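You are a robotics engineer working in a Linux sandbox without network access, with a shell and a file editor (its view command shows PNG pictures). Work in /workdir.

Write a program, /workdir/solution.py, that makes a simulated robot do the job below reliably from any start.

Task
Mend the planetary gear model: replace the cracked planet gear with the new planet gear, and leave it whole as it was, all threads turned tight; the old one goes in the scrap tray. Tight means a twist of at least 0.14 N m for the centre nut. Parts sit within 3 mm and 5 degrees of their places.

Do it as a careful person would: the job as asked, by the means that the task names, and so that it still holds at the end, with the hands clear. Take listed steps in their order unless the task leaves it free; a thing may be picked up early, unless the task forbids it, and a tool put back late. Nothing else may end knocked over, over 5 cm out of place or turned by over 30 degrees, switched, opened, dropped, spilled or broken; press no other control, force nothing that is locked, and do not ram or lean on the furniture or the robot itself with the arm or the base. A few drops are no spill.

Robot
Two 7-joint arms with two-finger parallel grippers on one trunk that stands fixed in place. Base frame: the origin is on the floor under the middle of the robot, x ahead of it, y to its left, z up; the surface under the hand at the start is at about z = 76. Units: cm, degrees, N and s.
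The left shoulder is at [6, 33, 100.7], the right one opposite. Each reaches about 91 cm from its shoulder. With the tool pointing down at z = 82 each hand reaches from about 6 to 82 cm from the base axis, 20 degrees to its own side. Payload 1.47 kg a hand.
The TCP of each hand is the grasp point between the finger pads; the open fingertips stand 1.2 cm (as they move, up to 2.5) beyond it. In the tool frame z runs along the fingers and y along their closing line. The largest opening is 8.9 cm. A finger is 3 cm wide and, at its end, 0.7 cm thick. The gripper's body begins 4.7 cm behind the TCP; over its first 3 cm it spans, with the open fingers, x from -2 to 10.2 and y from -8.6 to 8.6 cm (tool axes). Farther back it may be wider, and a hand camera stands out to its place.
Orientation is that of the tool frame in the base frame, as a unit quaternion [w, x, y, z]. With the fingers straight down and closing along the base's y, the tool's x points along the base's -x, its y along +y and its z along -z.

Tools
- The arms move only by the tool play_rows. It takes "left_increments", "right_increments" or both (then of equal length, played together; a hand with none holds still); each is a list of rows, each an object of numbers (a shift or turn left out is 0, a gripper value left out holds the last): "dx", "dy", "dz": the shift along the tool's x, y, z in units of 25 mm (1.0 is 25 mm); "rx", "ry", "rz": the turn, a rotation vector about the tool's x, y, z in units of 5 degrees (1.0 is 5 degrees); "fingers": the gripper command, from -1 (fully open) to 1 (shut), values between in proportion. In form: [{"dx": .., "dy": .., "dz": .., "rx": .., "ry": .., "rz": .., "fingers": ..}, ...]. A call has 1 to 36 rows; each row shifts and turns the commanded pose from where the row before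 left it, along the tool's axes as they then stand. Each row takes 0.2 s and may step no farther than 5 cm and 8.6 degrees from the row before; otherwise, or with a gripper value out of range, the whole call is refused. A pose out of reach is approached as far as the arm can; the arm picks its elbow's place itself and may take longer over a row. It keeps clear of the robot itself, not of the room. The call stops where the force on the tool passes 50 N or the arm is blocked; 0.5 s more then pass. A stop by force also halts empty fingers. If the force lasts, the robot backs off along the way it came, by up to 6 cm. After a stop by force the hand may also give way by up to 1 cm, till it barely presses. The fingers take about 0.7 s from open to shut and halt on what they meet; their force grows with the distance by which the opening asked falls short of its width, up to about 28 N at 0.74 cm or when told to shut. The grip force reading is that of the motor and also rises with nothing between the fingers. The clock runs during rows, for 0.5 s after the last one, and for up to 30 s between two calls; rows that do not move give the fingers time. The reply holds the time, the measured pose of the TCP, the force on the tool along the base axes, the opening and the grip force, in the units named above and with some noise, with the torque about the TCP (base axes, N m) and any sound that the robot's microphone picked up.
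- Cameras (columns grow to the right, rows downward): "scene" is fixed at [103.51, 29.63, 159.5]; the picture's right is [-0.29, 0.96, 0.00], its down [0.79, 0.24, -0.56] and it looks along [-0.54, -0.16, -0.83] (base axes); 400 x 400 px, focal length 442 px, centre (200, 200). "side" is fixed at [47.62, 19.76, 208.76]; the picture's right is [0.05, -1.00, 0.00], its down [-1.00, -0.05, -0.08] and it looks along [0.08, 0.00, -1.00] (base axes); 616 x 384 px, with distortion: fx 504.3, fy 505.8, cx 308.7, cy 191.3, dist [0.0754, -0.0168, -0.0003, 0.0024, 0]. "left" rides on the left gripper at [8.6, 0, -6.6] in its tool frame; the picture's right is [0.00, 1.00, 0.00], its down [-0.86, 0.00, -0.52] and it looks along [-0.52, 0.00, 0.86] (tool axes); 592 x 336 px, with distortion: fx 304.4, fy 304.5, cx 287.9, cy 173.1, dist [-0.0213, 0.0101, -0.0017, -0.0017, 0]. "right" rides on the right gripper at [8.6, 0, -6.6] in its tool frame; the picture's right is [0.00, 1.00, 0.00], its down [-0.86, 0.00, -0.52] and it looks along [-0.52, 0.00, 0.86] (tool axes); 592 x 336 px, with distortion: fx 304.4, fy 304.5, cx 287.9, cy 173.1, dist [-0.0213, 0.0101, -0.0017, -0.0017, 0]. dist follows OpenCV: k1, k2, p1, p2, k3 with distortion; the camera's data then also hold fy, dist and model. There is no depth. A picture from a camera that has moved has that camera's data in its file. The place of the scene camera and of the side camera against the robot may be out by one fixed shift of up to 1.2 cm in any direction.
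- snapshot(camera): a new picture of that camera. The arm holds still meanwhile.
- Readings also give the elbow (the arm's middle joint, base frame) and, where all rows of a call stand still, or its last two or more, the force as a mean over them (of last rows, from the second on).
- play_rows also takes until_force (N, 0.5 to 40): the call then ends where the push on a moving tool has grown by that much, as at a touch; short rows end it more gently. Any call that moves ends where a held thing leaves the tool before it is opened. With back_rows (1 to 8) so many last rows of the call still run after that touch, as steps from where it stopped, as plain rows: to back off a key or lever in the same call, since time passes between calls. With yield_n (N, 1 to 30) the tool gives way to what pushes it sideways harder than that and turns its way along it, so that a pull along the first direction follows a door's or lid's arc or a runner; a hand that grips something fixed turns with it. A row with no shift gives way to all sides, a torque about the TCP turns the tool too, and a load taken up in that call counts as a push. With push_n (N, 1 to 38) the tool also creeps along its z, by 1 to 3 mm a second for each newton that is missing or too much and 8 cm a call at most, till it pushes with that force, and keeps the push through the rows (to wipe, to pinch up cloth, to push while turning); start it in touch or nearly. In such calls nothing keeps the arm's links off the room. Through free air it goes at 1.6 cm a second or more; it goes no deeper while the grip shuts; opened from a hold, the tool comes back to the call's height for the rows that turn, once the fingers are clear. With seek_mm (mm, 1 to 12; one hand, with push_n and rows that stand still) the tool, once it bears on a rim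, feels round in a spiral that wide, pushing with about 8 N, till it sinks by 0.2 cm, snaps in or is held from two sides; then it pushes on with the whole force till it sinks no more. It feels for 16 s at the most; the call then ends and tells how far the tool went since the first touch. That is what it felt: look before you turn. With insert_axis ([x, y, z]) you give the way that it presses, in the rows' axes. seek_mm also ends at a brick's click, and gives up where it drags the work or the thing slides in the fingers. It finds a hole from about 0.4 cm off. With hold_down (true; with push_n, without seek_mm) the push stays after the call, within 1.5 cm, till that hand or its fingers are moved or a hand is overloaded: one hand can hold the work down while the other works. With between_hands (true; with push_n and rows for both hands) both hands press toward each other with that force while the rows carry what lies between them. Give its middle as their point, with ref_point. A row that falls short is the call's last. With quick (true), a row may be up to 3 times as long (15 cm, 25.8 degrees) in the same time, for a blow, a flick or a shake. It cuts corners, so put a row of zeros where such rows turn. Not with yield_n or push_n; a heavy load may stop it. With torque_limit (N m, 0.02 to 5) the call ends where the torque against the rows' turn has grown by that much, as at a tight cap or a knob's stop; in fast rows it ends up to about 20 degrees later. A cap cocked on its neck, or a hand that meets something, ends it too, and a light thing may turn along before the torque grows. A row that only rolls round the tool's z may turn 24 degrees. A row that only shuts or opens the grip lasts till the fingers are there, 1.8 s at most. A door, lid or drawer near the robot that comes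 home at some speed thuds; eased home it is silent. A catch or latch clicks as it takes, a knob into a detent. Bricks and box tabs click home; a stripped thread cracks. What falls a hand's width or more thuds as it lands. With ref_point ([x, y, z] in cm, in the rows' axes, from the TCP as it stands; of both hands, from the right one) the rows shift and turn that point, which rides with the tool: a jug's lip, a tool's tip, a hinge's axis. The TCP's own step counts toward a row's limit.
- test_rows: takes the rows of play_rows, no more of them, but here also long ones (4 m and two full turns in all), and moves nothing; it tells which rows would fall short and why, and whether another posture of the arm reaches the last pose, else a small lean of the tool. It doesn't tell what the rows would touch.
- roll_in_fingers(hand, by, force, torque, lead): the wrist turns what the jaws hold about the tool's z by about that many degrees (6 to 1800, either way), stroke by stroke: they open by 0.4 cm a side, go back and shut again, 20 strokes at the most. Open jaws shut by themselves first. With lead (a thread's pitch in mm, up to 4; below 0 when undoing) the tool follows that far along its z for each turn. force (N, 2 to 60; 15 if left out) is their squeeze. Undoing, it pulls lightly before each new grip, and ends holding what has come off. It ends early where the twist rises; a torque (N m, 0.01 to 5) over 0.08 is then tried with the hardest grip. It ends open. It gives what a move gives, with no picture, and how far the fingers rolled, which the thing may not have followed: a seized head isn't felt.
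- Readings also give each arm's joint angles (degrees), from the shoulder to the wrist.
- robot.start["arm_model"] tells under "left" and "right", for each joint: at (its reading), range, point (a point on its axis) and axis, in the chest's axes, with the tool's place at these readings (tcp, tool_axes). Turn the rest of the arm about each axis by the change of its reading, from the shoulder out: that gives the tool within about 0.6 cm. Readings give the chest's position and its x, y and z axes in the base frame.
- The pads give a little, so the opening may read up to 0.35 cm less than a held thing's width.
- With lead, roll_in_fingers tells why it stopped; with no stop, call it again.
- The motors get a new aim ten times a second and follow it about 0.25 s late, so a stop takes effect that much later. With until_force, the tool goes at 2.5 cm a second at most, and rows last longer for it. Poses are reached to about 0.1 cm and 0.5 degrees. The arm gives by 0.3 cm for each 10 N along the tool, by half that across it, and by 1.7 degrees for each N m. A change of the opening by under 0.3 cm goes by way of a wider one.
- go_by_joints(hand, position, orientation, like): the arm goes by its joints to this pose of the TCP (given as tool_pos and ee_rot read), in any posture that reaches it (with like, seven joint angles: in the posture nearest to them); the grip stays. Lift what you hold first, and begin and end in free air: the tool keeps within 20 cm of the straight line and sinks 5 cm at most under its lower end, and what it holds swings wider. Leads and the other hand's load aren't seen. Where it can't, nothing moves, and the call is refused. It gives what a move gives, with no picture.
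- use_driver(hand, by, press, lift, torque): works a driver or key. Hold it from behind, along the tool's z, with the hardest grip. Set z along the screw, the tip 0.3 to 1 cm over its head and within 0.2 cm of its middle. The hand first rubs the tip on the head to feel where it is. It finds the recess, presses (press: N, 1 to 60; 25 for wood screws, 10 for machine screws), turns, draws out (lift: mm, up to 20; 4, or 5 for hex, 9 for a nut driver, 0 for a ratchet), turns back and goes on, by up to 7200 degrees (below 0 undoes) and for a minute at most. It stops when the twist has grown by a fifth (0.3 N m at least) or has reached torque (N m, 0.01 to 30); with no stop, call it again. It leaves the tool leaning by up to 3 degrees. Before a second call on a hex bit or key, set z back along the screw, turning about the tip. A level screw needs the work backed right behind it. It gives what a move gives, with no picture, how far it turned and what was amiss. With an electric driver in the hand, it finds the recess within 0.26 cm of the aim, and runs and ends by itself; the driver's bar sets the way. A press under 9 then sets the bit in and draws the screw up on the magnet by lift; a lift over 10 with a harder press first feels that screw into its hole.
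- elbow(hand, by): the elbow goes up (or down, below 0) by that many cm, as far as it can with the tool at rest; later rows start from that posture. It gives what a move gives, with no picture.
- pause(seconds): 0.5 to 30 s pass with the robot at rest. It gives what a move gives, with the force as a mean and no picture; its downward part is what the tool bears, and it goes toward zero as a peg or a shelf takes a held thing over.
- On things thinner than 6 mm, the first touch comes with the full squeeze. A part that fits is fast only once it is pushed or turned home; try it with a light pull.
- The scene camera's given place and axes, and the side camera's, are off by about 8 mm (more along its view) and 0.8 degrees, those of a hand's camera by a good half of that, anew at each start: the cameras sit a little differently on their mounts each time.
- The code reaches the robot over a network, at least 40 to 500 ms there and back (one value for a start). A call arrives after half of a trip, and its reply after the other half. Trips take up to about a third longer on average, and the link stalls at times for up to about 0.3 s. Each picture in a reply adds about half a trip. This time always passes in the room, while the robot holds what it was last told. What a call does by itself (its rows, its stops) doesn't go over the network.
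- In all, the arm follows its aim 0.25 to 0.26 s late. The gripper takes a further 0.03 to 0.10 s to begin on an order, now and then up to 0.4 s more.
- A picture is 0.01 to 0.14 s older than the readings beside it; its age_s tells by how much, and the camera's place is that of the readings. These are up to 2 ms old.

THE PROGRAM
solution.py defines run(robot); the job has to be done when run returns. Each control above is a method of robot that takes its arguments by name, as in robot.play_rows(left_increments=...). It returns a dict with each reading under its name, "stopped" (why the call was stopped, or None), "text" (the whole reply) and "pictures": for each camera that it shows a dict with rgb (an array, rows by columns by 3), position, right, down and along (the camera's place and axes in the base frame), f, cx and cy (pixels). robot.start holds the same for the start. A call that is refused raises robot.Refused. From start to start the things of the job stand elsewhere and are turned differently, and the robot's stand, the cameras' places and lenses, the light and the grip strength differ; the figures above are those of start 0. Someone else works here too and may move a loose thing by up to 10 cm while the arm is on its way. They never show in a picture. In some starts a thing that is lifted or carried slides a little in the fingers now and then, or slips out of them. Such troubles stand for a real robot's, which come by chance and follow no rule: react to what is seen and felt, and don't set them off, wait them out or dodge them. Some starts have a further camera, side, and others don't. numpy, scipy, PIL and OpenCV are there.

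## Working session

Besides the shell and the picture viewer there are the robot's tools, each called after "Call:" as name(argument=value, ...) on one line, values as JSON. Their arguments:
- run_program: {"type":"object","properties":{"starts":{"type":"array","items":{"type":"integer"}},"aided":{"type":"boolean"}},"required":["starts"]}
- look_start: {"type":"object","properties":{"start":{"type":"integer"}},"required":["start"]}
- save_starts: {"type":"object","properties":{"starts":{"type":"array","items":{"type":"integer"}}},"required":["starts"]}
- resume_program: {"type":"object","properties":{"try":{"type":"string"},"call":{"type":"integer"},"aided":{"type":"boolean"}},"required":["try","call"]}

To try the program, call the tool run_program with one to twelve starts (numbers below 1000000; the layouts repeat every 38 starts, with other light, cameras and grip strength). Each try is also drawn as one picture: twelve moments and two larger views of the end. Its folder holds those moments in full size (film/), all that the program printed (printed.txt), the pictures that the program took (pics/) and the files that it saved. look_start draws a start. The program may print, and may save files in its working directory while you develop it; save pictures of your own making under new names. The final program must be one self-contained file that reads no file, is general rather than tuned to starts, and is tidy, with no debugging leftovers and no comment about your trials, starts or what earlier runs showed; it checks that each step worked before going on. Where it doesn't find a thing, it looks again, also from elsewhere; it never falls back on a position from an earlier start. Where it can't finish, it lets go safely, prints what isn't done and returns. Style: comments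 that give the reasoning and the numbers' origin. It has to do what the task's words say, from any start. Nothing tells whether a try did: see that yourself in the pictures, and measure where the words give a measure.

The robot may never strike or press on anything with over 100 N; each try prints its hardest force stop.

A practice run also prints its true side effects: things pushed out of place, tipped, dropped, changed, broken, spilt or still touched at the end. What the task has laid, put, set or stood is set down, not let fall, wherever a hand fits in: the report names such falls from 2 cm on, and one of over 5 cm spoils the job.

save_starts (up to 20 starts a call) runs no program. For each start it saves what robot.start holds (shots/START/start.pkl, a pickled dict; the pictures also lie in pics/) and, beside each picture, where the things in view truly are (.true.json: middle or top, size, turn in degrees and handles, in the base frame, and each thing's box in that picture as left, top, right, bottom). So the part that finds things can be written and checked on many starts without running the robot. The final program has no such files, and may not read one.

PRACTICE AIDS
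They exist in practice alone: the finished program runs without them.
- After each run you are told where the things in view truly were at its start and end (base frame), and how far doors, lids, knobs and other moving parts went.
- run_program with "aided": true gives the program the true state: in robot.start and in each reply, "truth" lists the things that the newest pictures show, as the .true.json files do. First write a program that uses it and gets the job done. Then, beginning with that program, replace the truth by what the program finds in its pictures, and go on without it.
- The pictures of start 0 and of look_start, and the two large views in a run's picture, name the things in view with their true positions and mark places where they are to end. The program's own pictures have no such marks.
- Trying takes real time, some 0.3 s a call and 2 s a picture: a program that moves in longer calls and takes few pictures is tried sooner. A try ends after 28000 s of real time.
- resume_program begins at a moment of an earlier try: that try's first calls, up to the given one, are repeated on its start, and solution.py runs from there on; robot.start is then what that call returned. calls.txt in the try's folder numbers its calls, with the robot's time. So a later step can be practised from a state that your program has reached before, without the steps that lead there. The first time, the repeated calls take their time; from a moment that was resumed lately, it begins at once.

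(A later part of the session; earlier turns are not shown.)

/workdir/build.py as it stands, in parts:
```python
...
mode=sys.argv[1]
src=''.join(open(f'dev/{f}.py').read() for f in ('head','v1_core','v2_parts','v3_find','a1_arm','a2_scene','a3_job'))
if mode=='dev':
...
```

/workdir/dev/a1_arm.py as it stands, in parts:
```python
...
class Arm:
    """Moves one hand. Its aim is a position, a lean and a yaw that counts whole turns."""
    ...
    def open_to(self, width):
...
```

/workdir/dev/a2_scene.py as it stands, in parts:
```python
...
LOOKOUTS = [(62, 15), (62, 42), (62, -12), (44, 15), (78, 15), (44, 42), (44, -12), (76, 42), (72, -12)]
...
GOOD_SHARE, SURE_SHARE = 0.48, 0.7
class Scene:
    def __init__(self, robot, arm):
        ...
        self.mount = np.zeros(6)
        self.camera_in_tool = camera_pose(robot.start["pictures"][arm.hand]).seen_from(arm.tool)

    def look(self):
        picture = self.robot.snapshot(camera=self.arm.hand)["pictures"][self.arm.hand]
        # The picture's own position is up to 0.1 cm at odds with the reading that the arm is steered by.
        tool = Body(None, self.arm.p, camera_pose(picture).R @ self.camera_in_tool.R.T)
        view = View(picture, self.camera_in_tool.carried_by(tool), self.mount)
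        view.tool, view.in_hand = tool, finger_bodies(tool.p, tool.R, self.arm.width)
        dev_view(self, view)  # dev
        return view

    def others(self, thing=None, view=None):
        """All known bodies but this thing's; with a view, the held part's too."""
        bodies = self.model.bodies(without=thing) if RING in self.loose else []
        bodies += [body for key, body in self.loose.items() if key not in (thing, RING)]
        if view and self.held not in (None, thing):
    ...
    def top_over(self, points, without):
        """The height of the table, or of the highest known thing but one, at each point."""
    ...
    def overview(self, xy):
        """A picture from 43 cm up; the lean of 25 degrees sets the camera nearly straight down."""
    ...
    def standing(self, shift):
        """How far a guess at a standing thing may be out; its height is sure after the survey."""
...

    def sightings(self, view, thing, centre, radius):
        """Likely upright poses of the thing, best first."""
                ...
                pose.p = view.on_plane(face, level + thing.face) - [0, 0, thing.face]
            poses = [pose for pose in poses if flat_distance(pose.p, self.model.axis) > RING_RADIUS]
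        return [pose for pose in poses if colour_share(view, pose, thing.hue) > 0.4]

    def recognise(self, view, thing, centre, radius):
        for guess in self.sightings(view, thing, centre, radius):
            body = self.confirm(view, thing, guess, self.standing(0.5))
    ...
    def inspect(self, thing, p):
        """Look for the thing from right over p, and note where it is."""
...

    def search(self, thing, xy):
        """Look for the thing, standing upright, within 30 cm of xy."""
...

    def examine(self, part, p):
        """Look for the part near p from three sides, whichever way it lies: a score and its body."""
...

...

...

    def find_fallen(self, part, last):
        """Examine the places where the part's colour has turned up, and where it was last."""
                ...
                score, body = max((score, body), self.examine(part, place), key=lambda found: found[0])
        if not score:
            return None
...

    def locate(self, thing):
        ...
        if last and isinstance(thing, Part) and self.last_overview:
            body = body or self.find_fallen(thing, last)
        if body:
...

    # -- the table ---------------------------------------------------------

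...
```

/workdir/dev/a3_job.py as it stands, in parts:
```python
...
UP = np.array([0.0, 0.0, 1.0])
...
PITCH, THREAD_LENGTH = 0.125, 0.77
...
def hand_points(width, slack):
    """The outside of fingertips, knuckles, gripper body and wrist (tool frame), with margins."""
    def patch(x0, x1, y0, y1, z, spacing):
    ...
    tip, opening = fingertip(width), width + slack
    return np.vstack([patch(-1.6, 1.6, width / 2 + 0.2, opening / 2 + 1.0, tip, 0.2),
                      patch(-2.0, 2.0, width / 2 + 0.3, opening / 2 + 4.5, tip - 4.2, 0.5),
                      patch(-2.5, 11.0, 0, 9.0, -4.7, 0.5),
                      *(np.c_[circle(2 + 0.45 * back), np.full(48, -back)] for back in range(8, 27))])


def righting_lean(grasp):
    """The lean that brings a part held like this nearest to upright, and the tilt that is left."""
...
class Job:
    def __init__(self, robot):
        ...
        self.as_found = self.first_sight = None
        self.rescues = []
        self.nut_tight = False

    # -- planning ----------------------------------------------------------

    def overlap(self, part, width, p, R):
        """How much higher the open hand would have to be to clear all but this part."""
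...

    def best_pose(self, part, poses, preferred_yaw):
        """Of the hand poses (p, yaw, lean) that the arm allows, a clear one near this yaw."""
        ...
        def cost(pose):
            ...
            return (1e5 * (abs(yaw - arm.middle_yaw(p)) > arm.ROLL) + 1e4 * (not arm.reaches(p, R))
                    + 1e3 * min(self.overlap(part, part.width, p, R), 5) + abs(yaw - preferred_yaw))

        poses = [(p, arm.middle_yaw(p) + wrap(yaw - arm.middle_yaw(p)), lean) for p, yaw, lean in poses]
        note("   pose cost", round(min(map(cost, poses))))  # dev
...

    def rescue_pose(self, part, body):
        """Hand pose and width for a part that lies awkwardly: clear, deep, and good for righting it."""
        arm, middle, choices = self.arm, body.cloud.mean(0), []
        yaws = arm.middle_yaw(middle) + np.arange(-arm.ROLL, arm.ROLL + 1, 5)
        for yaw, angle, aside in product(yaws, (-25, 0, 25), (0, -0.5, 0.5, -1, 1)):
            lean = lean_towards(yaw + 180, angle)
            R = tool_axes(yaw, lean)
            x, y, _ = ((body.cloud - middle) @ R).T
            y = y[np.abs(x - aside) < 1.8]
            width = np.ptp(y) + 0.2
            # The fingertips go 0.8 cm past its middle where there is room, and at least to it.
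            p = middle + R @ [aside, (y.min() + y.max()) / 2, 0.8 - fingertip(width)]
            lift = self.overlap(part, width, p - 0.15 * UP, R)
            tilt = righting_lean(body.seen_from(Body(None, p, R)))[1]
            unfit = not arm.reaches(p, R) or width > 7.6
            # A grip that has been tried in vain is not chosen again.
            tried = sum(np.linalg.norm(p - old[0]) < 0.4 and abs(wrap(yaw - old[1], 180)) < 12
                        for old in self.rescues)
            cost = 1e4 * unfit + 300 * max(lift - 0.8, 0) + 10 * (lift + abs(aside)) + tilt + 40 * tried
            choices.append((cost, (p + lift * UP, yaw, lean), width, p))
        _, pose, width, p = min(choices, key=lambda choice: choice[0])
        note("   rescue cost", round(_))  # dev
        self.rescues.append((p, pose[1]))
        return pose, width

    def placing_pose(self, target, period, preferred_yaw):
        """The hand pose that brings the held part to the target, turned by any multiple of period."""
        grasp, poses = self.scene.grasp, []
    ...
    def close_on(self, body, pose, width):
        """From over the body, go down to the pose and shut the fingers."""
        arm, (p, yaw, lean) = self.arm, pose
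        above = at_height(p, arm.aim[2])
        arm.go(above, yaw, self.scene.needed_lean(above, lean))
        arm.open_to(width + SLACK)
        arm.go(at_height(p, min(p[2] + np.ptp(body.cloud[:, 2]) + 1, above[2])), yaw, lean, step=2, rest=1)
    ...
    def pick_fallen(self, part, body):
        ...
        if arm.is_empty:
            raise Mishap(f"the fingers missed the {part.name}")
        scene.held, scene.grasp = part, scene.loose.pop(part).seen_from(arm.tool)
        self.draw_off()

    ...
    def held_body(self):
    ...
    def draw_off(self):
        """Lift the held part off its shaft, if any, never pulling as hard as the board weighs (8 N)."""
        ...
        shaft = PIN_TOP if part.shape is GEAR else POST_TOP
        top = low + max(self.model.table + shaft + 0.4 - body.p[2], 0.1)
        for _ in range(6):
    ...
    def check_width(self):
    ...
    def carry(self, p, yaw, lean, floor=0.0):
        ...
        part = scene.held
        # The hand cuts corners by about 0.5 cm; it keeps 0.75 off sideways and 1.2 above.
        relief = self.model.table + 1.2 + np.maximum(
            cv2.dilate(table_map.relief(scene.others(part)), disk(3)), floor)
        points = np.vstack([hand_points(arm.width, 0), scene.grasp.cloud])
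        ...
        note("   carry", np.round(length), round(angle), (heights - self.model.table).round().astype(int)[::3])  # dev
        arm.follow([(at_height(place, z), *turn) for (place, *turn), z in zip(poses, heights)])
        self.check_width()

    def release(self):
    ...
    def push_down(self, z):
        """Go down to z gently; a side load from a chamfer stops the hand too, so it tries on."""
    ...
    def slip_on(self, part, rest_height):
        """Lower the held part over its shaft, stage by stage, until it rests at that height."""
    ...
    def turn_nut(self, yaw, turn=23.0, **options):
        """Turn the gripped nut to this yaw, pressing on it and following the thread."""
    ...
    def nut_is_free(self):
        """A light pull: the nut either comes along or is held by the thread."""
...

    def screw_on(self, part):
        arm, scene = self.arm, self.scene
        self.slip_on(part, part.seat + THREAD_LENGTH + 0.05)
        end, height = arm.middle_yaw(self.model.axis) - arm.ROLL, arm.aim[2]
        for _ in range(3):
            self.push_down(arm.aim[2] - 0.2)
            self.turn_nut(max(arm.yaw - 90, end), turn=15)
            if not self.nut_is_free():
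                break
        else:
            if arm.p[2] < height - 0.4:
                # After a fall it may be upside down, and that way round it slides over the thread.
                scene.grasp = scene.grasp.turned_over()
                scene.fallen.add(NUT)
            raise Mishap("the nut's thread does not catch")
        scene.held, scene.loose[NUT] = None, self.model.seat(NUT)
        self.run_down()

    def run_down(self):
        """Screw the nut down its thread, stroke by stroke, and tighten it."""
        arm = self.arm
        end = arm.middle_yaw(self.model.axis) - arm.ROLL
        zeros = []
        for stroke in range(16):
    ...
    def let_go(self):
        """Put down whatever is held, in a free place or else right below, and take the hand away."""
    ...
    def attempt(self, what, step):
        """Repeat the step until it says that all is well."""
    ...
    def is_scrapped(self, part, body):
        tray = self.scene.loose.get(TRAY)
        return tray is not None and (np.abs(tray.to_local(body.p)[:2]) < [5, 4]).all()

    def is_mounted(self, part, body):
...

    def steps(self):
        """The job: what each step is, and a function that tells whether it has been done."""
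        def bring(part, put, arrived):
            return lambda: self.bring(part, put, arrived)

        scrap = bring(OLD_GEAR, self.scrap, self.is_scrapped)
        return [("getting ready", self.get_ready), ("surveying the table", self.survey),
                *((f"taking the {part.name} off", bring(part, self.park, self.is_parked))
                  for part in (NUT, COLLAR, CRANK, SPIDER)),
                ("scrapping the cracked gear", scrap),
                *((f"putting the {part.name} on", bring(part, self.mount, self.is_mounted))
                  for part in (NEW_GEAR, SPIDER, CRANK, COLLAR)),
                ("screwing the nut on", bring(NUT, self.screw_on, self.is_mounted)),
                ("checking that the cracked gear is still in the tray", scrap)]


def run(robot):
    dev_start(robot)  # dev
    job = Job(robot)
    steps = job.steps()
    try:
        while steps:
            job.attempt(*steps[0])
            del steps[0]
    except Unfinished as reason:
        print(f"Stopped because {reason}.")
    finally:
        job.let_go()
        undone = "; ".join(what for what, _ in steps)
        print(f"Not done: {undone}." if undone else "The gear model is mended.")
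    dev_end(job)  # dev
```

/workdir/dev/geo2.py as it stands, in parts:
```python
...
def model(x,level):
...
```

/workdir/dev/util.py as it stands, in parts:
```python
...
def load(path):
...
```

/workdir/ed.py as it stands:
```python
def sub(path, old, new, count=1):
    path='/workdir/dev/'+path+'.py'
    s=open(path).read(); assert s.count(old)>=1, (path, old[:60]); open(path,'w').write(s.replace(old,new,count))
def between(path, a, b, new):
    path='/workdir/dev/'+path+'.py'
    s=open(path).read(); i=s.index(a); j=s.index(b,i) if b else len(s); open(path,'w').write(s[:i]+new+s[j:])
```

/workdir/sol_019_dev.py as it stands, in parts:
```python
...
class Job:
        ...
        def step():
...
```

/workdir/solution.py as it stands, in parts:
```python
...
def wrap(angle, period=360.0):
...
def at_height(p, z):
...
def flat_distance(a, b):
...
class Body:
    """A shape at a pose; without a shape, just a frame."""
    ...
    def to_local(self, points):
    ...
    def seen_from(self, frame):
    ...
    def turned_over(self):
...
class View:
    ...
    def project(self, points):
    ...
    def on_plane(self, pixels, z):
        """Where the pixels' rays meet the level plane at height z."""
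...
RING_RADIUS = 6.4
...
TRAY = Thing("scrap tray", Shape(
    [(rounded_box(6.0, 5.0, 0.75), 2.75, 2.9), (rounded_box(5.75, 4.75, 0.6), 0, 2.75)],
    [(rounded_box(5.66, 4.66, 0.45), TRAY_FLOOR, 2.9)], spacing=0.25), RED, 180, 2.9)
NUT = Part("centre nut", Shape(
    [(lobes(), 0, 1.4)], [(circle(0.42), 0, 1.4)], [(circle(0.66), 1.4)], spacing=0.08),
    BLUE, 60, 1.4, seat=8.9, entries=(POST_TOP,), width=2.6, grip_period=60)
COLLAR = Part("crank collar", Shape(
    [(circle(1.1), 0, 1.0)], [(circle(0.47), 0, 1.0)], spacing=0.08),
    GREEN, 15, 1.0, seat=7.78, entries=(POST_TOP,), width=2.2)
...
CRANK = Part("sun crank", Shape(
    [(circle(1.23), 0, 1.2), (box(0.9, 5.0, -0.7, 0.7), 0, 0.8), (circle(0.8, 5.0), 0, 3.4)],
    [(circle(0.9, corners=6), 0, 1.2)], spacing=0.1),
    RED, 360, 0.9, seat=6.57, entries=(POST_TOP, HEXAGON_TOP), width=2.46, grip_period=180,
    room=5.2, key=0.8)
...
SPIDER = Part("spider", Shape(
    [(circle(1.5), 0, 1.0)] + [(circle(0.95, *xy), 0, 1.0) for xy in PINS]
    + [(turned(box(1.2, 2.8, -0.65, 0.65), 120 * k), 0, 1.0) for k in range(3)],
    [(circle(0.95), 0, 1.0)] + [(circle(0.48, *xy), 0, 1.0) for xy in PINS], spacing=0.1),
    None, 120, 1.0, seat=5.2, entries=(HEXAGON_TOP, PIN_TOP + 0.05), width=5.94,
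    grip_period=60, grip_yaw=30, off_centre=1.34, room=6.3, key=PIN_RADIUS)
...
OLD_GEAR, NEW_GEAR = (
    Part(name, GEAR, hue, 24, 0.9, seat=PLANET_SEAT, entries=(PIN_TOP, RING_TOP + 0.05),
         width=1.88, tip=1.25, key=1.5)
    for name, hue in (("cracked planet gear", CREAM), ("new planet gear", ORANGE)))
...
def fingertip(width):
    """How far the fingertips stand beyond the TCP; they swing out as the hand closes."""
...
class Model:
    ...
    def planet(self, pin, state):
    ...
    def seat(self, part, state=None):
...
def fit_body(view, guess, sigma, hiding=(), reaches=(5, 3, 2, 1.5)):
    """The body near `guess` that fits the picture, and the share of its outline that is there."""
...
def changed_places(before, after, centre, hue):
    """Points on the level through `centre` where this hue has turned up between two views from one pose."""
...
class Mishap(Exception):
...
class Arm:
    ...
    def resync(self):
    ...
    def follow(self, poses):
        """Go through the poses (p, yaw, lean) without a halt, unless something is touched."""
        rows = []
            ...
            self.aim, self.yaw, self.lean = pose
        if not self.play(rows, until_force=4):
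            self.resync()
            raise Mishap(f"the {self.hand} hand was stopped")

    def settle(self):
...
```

View /tmp/f.png

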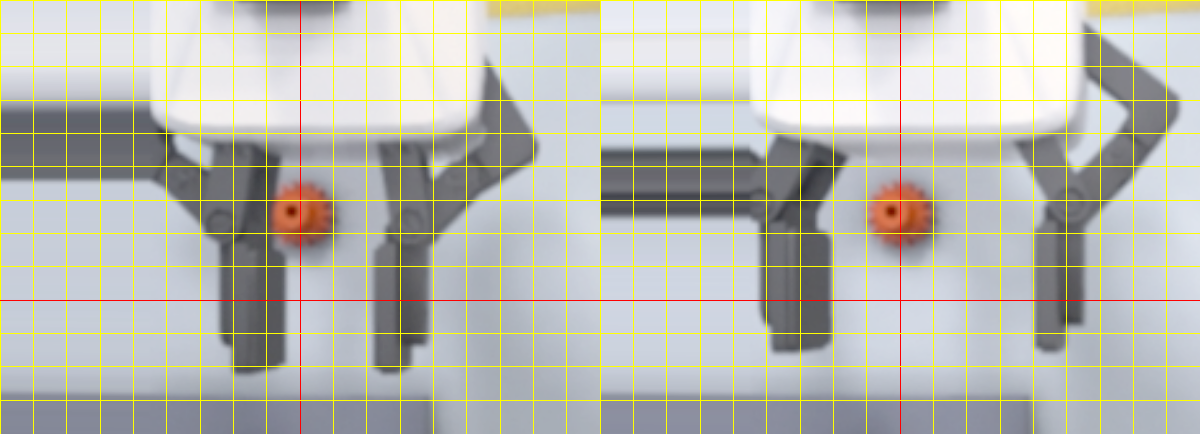

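```bash
cd /workdir; rm -rf dev_bak5; cp -r dev dev_bak5; python - <<'E'
from ed import *
# A: finger step
sub('a3_job','''    """The outside of fingertips, knuckles, gripper body and wrist (tool frame), with margins."""''',
'''    """The outside of fingertips, fingers, knuckles, gripper body and wrist (tool frame), with margins."""''')
sub('a3_job','''tip, 0.2),
                      patch(-2.0''','''tip, 0.2),
                      patch(-1.6, 1.6, opening / 2 + 0.9, opening / 2 + 1.7, tip - 0.8, 0.2),
                      patch(-2.0''')
# B: tried grips
sub('a3_job','''        self.rescues = []
''','''        self.tried = []  # the hand poses since the last good grip
        self.touches = 0  # how often the held part has met something on its way
''')
sub('a3_job','''    def best_pose(self, part, poses, preferred_yaw):''','''    def times_tried(self, p, yaw):
        return sum(flat_distance(p, old_p) < 0.5 and abs(wrap(yaw - old_yaw, 180)) < 25
                   for old_p, old_yaw, _ in self.tried)

    def best_pose(self, part, poses, preferred_yaw):''')
sub('a3_job','''                    + 1e3 * min(self.overlap(part, part.width, p, R), 5) + abs(yaw - preferred_yaw))
''','''                    + 1e3 * min(self.overlap(part, part.width, p, R), 5)
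                    + 150 * self.times_tried(p, yaw) + abs(yaw - preferred_yaw))
''')
# D: rescue grips
between('a3_job','    def rescue_pose(','    def placing_pose(','''    def rescue_pose(self, part, body):
        """Hand pose and width for a part that lies awkwardly: clear, deep, and good for righting it."""
        arm, middle, choices = self.arm, body.cloud.mean(0), []
        yaws = arm.middle_yaw(middle) + np.arange(-arm.ROLL, arm.ROLL + 1, 5)
        for yaw, angle, share in product(yaws, (-25, 0, 25), (0.1, 0.3, 0.5, 0.7, 0.9)):
            lean = lean_towards(yaw + 180, angle)
            R = tool_axes(yaw, lean)
            cloud = (body.cloud - middle) @ R
            aside = cloud[:, 0].min() + share * np.ptp(cloud[:, 0])
            _, y, z = cloud[np.abs(cloud[:, 0] - aside) < 1.8].T
            width = np.ptp(y) + 0.2
            # The fingertips go to its middle or a gear's radius deep, and 0.8 cm more where there is room.
            depth = min(z.mean(), z.min() + 2.2) + 0.8
            p = middle + R @ [aside, (y.min() + y.max()) / 2, depth - fingertip(width)]
            lift = self.overlap(part, width, p - 0.15 * UP, R) if width < 7.6 else np.inf
            if lift < 1.4 and arm.reaches(p, R):
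                tilt = righting_lean(body.seen_from(Body(None, p, R)))[1]
                # A grip that is wider than it need be is askew, and would turn the part.
                cost = (300 * max(lift - 0.8, 0) + 10 * (lift + abs(aside)) + 8 * width + tilt
                        + 40 * self.times_tried(p, yaw))
                choices.append((cost, (p + lift * UP, yaw, lean), width))
        if not choices:
            raise Unfinished(f"the fingers cannot get at the {part.name}")
        note("   rescue cost", round(min(choice[0] for choice in choices)))  # dev
        return min(choices, key=lambda choice: choice[0])[1:]

''')
sub('a3_job','''        arm, (p, yaw, lean) = self.arm, pose
        above''','''        arm, (p, yaw, lean) = self.arm, pose
        self.tried.append(pose)
        self.touches = 0
        above''')
# C
sub('a3_job','''seen_from(arm.tool)
        self.draw_off()
''','''seen_from(arm.tool)
        self.ease_up()
        self.draw_off()

    def ease_up(self):
        """Lift a little and let go if there is a load: the fingers or the part have caught the model."""
        arm, part, low = self.arm, self.scene.held, self.arm.aim
        arm.move(low + 1.2 * UP, step=0.2, rest=4)
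        note("   ease up", arm.reading("force"), arm.width)  # dev
        # A part weighs under 0.3 N; lifting one edge of the board takes 4 N.
        if np.linalg.norm(arm.reading("force")) > 2.5:
            arm.move(low, step=0.2)
            self.release()
            raise Mishap(f"the {part.name} is caught")
''')
sub('a3_job','''            raise Mishap(f"the fingers missed the {part.name}")
        if part is NUT and''','''            raise Mishap(f"the fingers missed the {part.name}")
        self.tried.clear()
        if part is NUT and''')
sub('a3_job','''shaft + 0.4 - body.p[2], 0.1)''','''shaft + 0.4 - body.cloud[:, 2].min(), 0.1)''')
sub('a3_job','''        # The hand cuts corners by about 0.5 cm; it keeps 0.75 off sideways and 1.2 above.
        relief = self.model.table + 1.2 + np.maximum(
''','''        # The hand cuts corners by about 0.5 cm; it keeps 0.75 off sideways and at least 1.2 above.
        relief = self.model.table + 1.2 + 2.5 * min(self.touches, 3) + np.maximum(
''')
sub('a3_job','''        arm.follow([(at_height(place, z), *turn) for (place, *turn), z in zip(poses, heights)])
        self.check_width()
''','''        through = arm.follow([(at_height(place, z), *turn) for (place, *turn), z in zip(poses, heights)])
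        self.check_width()
        if not through:
            self.touches += 1
            self.ease_up()
            raise Mishap(f"the hand was stopped on its way with the {part.name}")
''')
sub('a1_arm','''        """Go through the poses (p, yaw, lean) without a halt, unless something is touched."""''','''        """Go through the poses (p, yaw, lean) without a halt; False if something is touched."""''')
sub('a1_arm','''        if not self.play(rows, until_force=4):
            self.resync()
            raise Mishap(f"the {self.hand} hand was stopped")
''','''        through = self.play(rows, until_force=4)
        if not through:
            self.resync()
        return through
''')
# F
between('a3_job','    def screw_on(','    def run_down(','''    def screw_on(self, part):
        arm, scene = self.arm, self.scene
        self.slip_on(part, part.seat + THREAD_LENGTH + 0.05)
        end = arm.middle_yaw(self.model.axis) - arm.ROLL
        for _ in range(3):
            self.push_down(arm.aim[2] - 0.2)
            self.turn_nut(max(arm.yaw - 90, end), turn=15)
            free = self.nut_is_free()
            if not free:
                break
        note("   nut height", (self.held_body().p - self.model.seat(NUT).p).round(2))  # dev
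        # Three quarter turns take it down by 0.1 cm at the most.
        if self.held_body().p[2] < self.model.seat(NUT).p[2] + THREAD_LENGTH - 0.45:
            # After a fall it may be upside down, and that way round it slides over the thread.
            scene.grasp = scene.grasp.turned_over()
            scene.fallen.add(NUT)
            raise Mishap("the nut is upside down")
        if free:
            raise Mishap("the nut's thread does not catch")
        scene.held, scene.loose[NUT] = None, self.model.seat(NUT)
        self.run_down()

''')
# E
sub('a2_scene','''            poses = [pose for pose in poses if flat_distance(pose.p, self.model.axis) > RING_RADIUS]
''','''            poses = [pose for pose in poses if flat_distance(pose.p, self.model.axis) > RING_RADIUS]
        if thing is CRANK:
            # In one view, a piece of the tray's red rim can pass for the crank.
            poses = [pose for pose in poses if not self.is_in_tray(pose.cloud.mean(0), margin=-1)]
''')
sub('a2_scene','''    def sightings(self''','''    def is_in_tray(self, p, margin):
        """Whether p is inside the tray's rim of 12 by 10 cm by this margin."""
        tray = self.loose.get(TRAY)
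        return tray is not None and (np.abs(tray.to_local(p)[:2]) + margin < [6, 5]).all()

    def sightings(self''')
sub('a3_job','''        tray = self.scene.loose.get(TRAY)
        return tray is not None and (np.abs(tray.to_local(body.p)[:2]) < [5, 4]).all()
''','''        return self.scene.is_in_tray(body.p, margin=1)
''')
between('a2_scene','    def search(','    def examine(','''    def likely_places(self, thing, xy):
        """Places in reach, within 30 cm of xy, at which an overview shows something like the thing."""
        view = self.overview(xy)
        for guess in self.sightings(view, thing, xy, 30):
            guess, share = fit_body(view, guess, self.standing(1))
            note("   sighting", thing.name, guess.p.round(1), round(share, 2))  # dev
            if share > 0.35 and self.arm.lean_to_reach(guess.p) < 40:
                yield guess.p

    def search(self, thing, xy):
        """Look for the thing, standing upright, around xy."""
        return next(filter(None, (self.inspect(thing, p) for p in self.likely_places(thing, xy))), None)

''')
between('a2_scene','    def find_fallen(','        if not score:','''    def traces(self, part, p):
        """Where a part lost at p may lie: where its colour has turned up, at p, or between the planets."""
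        xy, before = self.last_overview
        view, axis = self.overview(xy), self.model.axis
        # What lies on something higher is nearer along the same ray.
        places = [view.on_plane(view.project(place), self.top_over(place, part) + 1)
                  for place in changed_places(before, view, at_height(xy, self.model.table), part.hue)]
        note("   changes", np.round(places, 1).tolist(), "lost at", p.round(1))  # dev
        gaps = [2 * axis - self.model.planet(pin, self.model.state).p for pin in range(3)]
        places = [*sorted(places, key=lambda place: flat_distance(place, p)), p]
        places += gaps if part in (NUT, COLLAR) else []
        return [place for place in places if self.arm.lean_to_reach(at_height(place, axis[2] + 1)) < 40]

    def find_fallen(self, part, last, places):
        """Examine the places until the part is surely found, and note how it lies."""
        score, body = 0, None
        for place in places:
            score, body = max((score, body), self.examine(part, place), key=lambda found: found[0])
            if score > SURE_SHARE:
                break
''')
between('a2_scene','''            body = body or self.find_fallen(thing, last)''','''    # -- the table''','''            body = body or self.find_fallen(thing, last, self.traces(thing, last.cloud.mean(0)))
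        for xy in sorted(LOOKOUTS, key=lambda xy: flat_distance(xy, last.p)) if last else LOOKOUTS:
            if last and thing in self.fallen:
                body = body or self.find_fallen(thing, last, self.likely_places(thing, xy))
            else:
                body = body or self.search(thing, xy)
        if body is None:
            raise Unfinished(f"the {thing.name} is nowhere to be seen")
        return body

''')
# G
between('a3_job','    def steps(self):',None,'''    def steps(self):
        """The repair: what each step is, and a function that tells whether it has been done."""
        def bring(part, put, arrived):
            return lambda: self.bring(part, put, arrived)

        scrap = bring(OLD_GEAR, self.scrap, self.is_scrapped)
        return [*((f"taking the {part.name} off", bring(part, self.park, self.is_parked))
                  for part in sorted((NUT, COLLAR, CRANK, SPIDER), key=lambda part: part in self.scene.fallen)),
                ("scrapping the cracked gear", scrap),
                *((f"putting the {part.name} on", bring(part, self.mount, self.is_mounted))
                  for part in (NEW_GEAR, SPIDER, CRANK, COLLAR)),
                ("screwing the nut on", bring(NUT, self.screw_on, self.is_mounted)),
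                ("checking that the cracked gear is still in the tray", scrap)]

    def work(self):
        while self.to_do:
            self.attempt(*self.to_do[0])
            del self.to_do[0]

    def mend(self):
        try:
            self.work()
        except Unfinished as reason:
            # A small part that has fallen in between the gears is covered by the spider and the crank.
            if not (self.scene.fallen & {NUT, COLLAR} and SPIDER in self.model.mounted):
                raise
            print(f"Opening the model first, because {reason}.")
            self.to_do = self.steps()
            self.work()


def run(robot):
    dev_start(robot)  # dev
    job = Job(robot)
    try:
        job.mend()
    except Unfinished as reason:
        print(f"Stopped because {reason}.")
    finally:
        job.let_go()
        undone = "; ".join(what for what, _ in job.to_do)
        print(f"Not done: {undone}." if undone else "The gear model is mended.")
    dev_end(job)  # dev
''')
sub('a3_job','''        self.nut_tight = False

    # -- planning''','''        self.nut_tight = False
        self.to_do = [("getting ready", self.get_ready), ("surveying the table", self.survey), *self.steps()]

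    # -- planning''')
E
python build.py final; awk 'length>108' solution.py; grep -n "fallen" dev/a2_scene.py dev/a3_job.py | grep -v "# dev" | cut -c1-150
```

```text
final 2033 lines
        self.to_do = [("getting ready", self.get_ready), ("surveying the table", self.survey), *self.steps()]
                  for part in sorted((NUT, COLLAR, CRANK, SPIDER), key=lambda part: part in self.scene.fallen)),
dev/a2_scene.py:23:        self.fallen = set()  # parts that have left the fingers and have not been seen upright since
dev/a2_scene.py:375:    def find_fallen(self, part, last, places):
dev/a2_scene.py:391:            self.fallen.discard(part)
dev/a2_scene.py:393:            self.fallen.add(part)
dev/a2_scene.py:401:        if last and thing not in self.fallen:
dev/a2_scene.py:404:            body = body or self.find_fallen(thing, last, self.traces(thing, last.cloud.mean(0)))
dev/a2_scene.py:406:            if last and thing in self.fallen:
dev/a2_scene.py:407:                body = body or self.find_fallen(thing, last, self.likely_places(thing, xy))
dev/a3_job.py:161:    def pick_fallen(self, part, body):
dev/a3_job.py:163:        scene.fallen.add(part)
dev/a3_job.py:190:                scene.fallen.add(part)
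dev/a3_job.py:342:        p, yaw, lean = (self.righting_pose if part in self.scene.fallen else self.upright_pose)(part, spot)
dev/a3_job.py:525:            scene.fallen.add(NUT)
dev/a3_job.py:576:            scene.fallen.add(scene.held)
dev/a3_job.py:625:        if part not in scene.fallen:
dev/a3_job.py:631:        if part in scene.fallen or self.is_hemmed_in(part, body):
dev/a3_job.py:632:            self.pick_fallen(part, body)
dev/a3_job.py:640:        return part not in self.scene.fallen and flat_distance(body.p, self.model.axis) > 12
dev/a3_job.py:670:                  for part in sorted((NUT, COLLAR, CRANK, SPIDER), key=lambda part: part in self.scene.fallen)),
dev/a3_job.py:686:            # A small part that has fallen in between the gears is covered by the spider and the crank.
dev/a3_job.py:687:            if not (self.scene.fallen & {NUT, COLLAR} and SPIDER in self.model.mounted):
```

```bash
cd /workdir; python - <<'E'
from ed import *
sub('a3_job','''        self.to_do = [("getting ready", self.get_ready), ("surveying the table", self.survey), *self.steps()]
''','''        self.to_do = [("getting ready", self.get_ready), ("surveying", self.survey), *self.steps()]
''')
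sub('a3_job','''        return [*((f"taking the {part.name} off", bring(part, self.park, self.is_parked))
                  for part in sorted((NUT, COLLAR, CRANK, SPIDER), key=lambda part: part in self.scene.fallen)),
''','''        stack = sorted((NUT, COLLAR, CRANK, SPIDER), key=lambda part: part in self.scene.fallen)
        return [*((f"taking the {part.name} off", bring(part, self.park, self.is_parked)) for part in stack),
''')
sub('a3_job','''        return [*((f"taking the {part.name} off", bring(part, self.park, self.is_parked)) for part in stack),
''','''        return [*((f"taking the {part.name} off", bring(part, self.park, self.is_parked))
                  for part in stack),
''')
E
python build.py dev; cat > /tmp/t_rescue.py <<'E'
import pickle,sys,time,types
sys.path.insert(0,'/workdir')
import solution as S, numpy as np
S._D['log']=sys.stdout
robot=types.SimpleNamespace(start=pickle.load(open('/workdir/shots/0/start.pkl','rb')))
names={t.name:t for t in (S.NUT,S.COLLAR,S.CRANK,S.SPIDER,S.OLD_GEAR,S.NEW_GEAR,S.TRAY,S.RING)}
def case(run,name,near):
    V=pickle.load(open(f'/workdir/runs/037_start{run}/views.pkl','rb'))
    c=[(np.linalg.norm(p-near),v,p,R) for v in V for tag,p,R in v['fits'] if name in tag]
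    d,v,p,R=min(c,key=lambda x:x[0])
    job=S.Job(robot); sc=job.scene; sc.model.state=v['state']; sc.model.mounted=[names[n] for n in v['mounted']]
    sc.loose={names[k]:S.Body(names[k].shape,*b) for k,b in v['loose'].items()}
    part=names[name]; body=S.Body(part.shape,p,R); sc.loose[part]=body
    t=time.time(); print('##',run,name,p.round(1),'tilt',round(body.tilt),'yaw',round(body.yaw),'axis',sc.model.axis.round(1), 'mid', body.cloud.mean(0).round(1))
    if body.tilt<5: g=job.grip_pose(part,body); print('  usual',g[0].round(1),round(g[1]),'hemmed',job.is_hemmed_in(part,body))
    try:
        pose,w=job.rescue_pose(part,body); print('  ',pose[0].round(1),round(pose[1]),pose[2].round(),'w',round(w,2),'t',round(time.time()-t,1))
    except S.Unfinished as e: print('  ',e)
case(122,'sun crank',[54.01,10.04,78.06]); case(121,'sun crank',[55.75,16.38,79.93]); case(112,'spider',[61.85,18.96,81.39])
case(119,'crank collar',[64.13,14.68,80.16]); case(117,'spider',[66.82,11.37,78.07]); case(114,'spider',[61.76,28.74,78.02])
case(116,'sun crank',[61.67,23.41,83.03]); case(116,'cracked planet gear',[72.44,32.44,78.3]); case(120,'crank collar',[69.12,38.47,76.02])
E
python /tmp/t_rescue.py | grep -v "pose cost"
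```

```text
dev 2128 lines
## 122 sun crank [61.8 16.  82.6] tilt 1 yaw -16 axis [61.8 16.  76. ] mid [65.  15.1 83.6]
  usual [61.8 16.  85.3] 164 hemmed False
   rescue cost 17
   [65.3 15.1 85.4] 163 [-0. -0.] w 1.53 t 2.7
## 121 sun crank [61.8 16.  82.5] tilt 2 yaw -30 axis [61.8 16.  76. ] mid [64.7 14.3 83.4]
  usual [61.8 16.  85.2] 150 hemmed False
   rescue cost 18
   [65.  14.2 85.2] 147 [-0. -0.] w 1.55 t 2.6
## 112 spider [61.9 21.  81.2] tilt 0 yaw -97 axis [61.9 20.9 76. ] mid [61.9 21.  81.6]
  usual [60.8 21.8 83.5] 53 hemmed False
   rescue cost 43
   [64.2 22.5 83.1] 213 [-14.  21.] w 2.92 t 2.6
## 119 crank collar [64.1 14.7 80.2] tilt 95 yaw -70 axis [66.5 16.  76. ] mid [64.6 14.7 80.1]
   the fingers cannot get at the crank collar
## 117 spider [66.8 11.4 78.1] tilt 0 yaw 29 axis [66.9 21.  76. ] mid [66.8 11.4 78.5]
  usual [65.7 12.  80.4] 59 hemmed True
   rescue cost 44
   [66.6  8.5 80. ] 265 [25. -2.] w 2.86 t 2.5
## 114 spider [61.8 28.7 78. ] tilt 155 yaw 151 axis [61.7 16.  76. ] mid [61.8 28.6 77.6]
   rescue cost 161
   [64.6 30.4 78.7] 50 [-0.  0.] w 2.43 t 3.0
## 116 sun crank [61.7 23.4 83. ] tilt 49 yaw 24 axis [61.7 25.9 76. ] mid [64.5 24.4 81.2]
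   rescue cost 49
   [67.  24.9 82.6] 177 [-0. -0.] w 1.85 t 3.1
## 116 cracked planet gear [72.4 32.4 78.3] tilt 96 yaw -106 axis [61.9 27.3 76. ] mid [71.7 32.5 78.2]
   rescue cost 99
   [71.6 32.4 80.6] 200 [  8. -24.] w 4.13 t 2.4
## 120 crank collar [69.1 38.5 76. ] tilt 0 yaw 7 axis [72.  25.5 76. ] mid [69.2 38.5 76.4]
  usual [69.1 38.5 78.7] 82 hemmed False
   rescue cost 22
   [69.1 38.5 78.7] 95 [-0. -0.] w 2.04 t 2.7
```

```bash
cd /workdir; cat > dev/probe_drop2.py <<'E'


# ---- practice only: lets each part fall once while it is taken off, and ends after the scrapping
_attempt, _follow, _steps = Job.attempt, Arm.follow, Job.steps
def attempt(self, what, step):
    _D['drop'] = what not in _D.setdefault('done', set()); _D['done'].add(what); _D['job'] = self
    _D.setdefault('rng', np.random.default_rng(int(abs(self.arm.p[0] * 1000 + self.arm.p[1] * 77 + 1e4 * self.arm.reading('force').sum()))))
    def timed():
        if self.arm.reply['time_s'] > 2100: raise Unfinished('practice time is over')
        return step()
    return _attempt(self, what, timed)
def follow(self, poses):
    job = _D['job']
    if _D['drop'] and self.reply['time_s'] < 1600:
        want = _D['rng'].uniform(*((2, 5) if job.scene.held is COLLAR else (1.5, 12)))
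        d = [flat_distance(p[0], job.model.axis) for p in poses]
        k = int(np.argmin(np.abs(np.array(d) - want)))
        _D['drop'] = False
        _follow(self, poses[:k + 1])
        note('DROP', job.scene.held.name, 'dist', round(d[k], 1), 'height', round(job.held_body().p[2] - 76, 1), self.p)
        self.open_to(self.width + 0.8); self.play([{}] * 2); self.open_to(0)
        raise Mishap('dropped on purpose')
    return _follow(self, poses)
Job.attempt, Arm.follow, Job.steps = attempt, follow, lambda self: _steps(self)[:5]
_print = print
def print(*a, **k):
    if 'file' in k or not str(a[0]).startswith('While'): _print(*a, **k)
E
python build.py dev dev/probe_drop2.py
```

```text
dev 2155 lines
```

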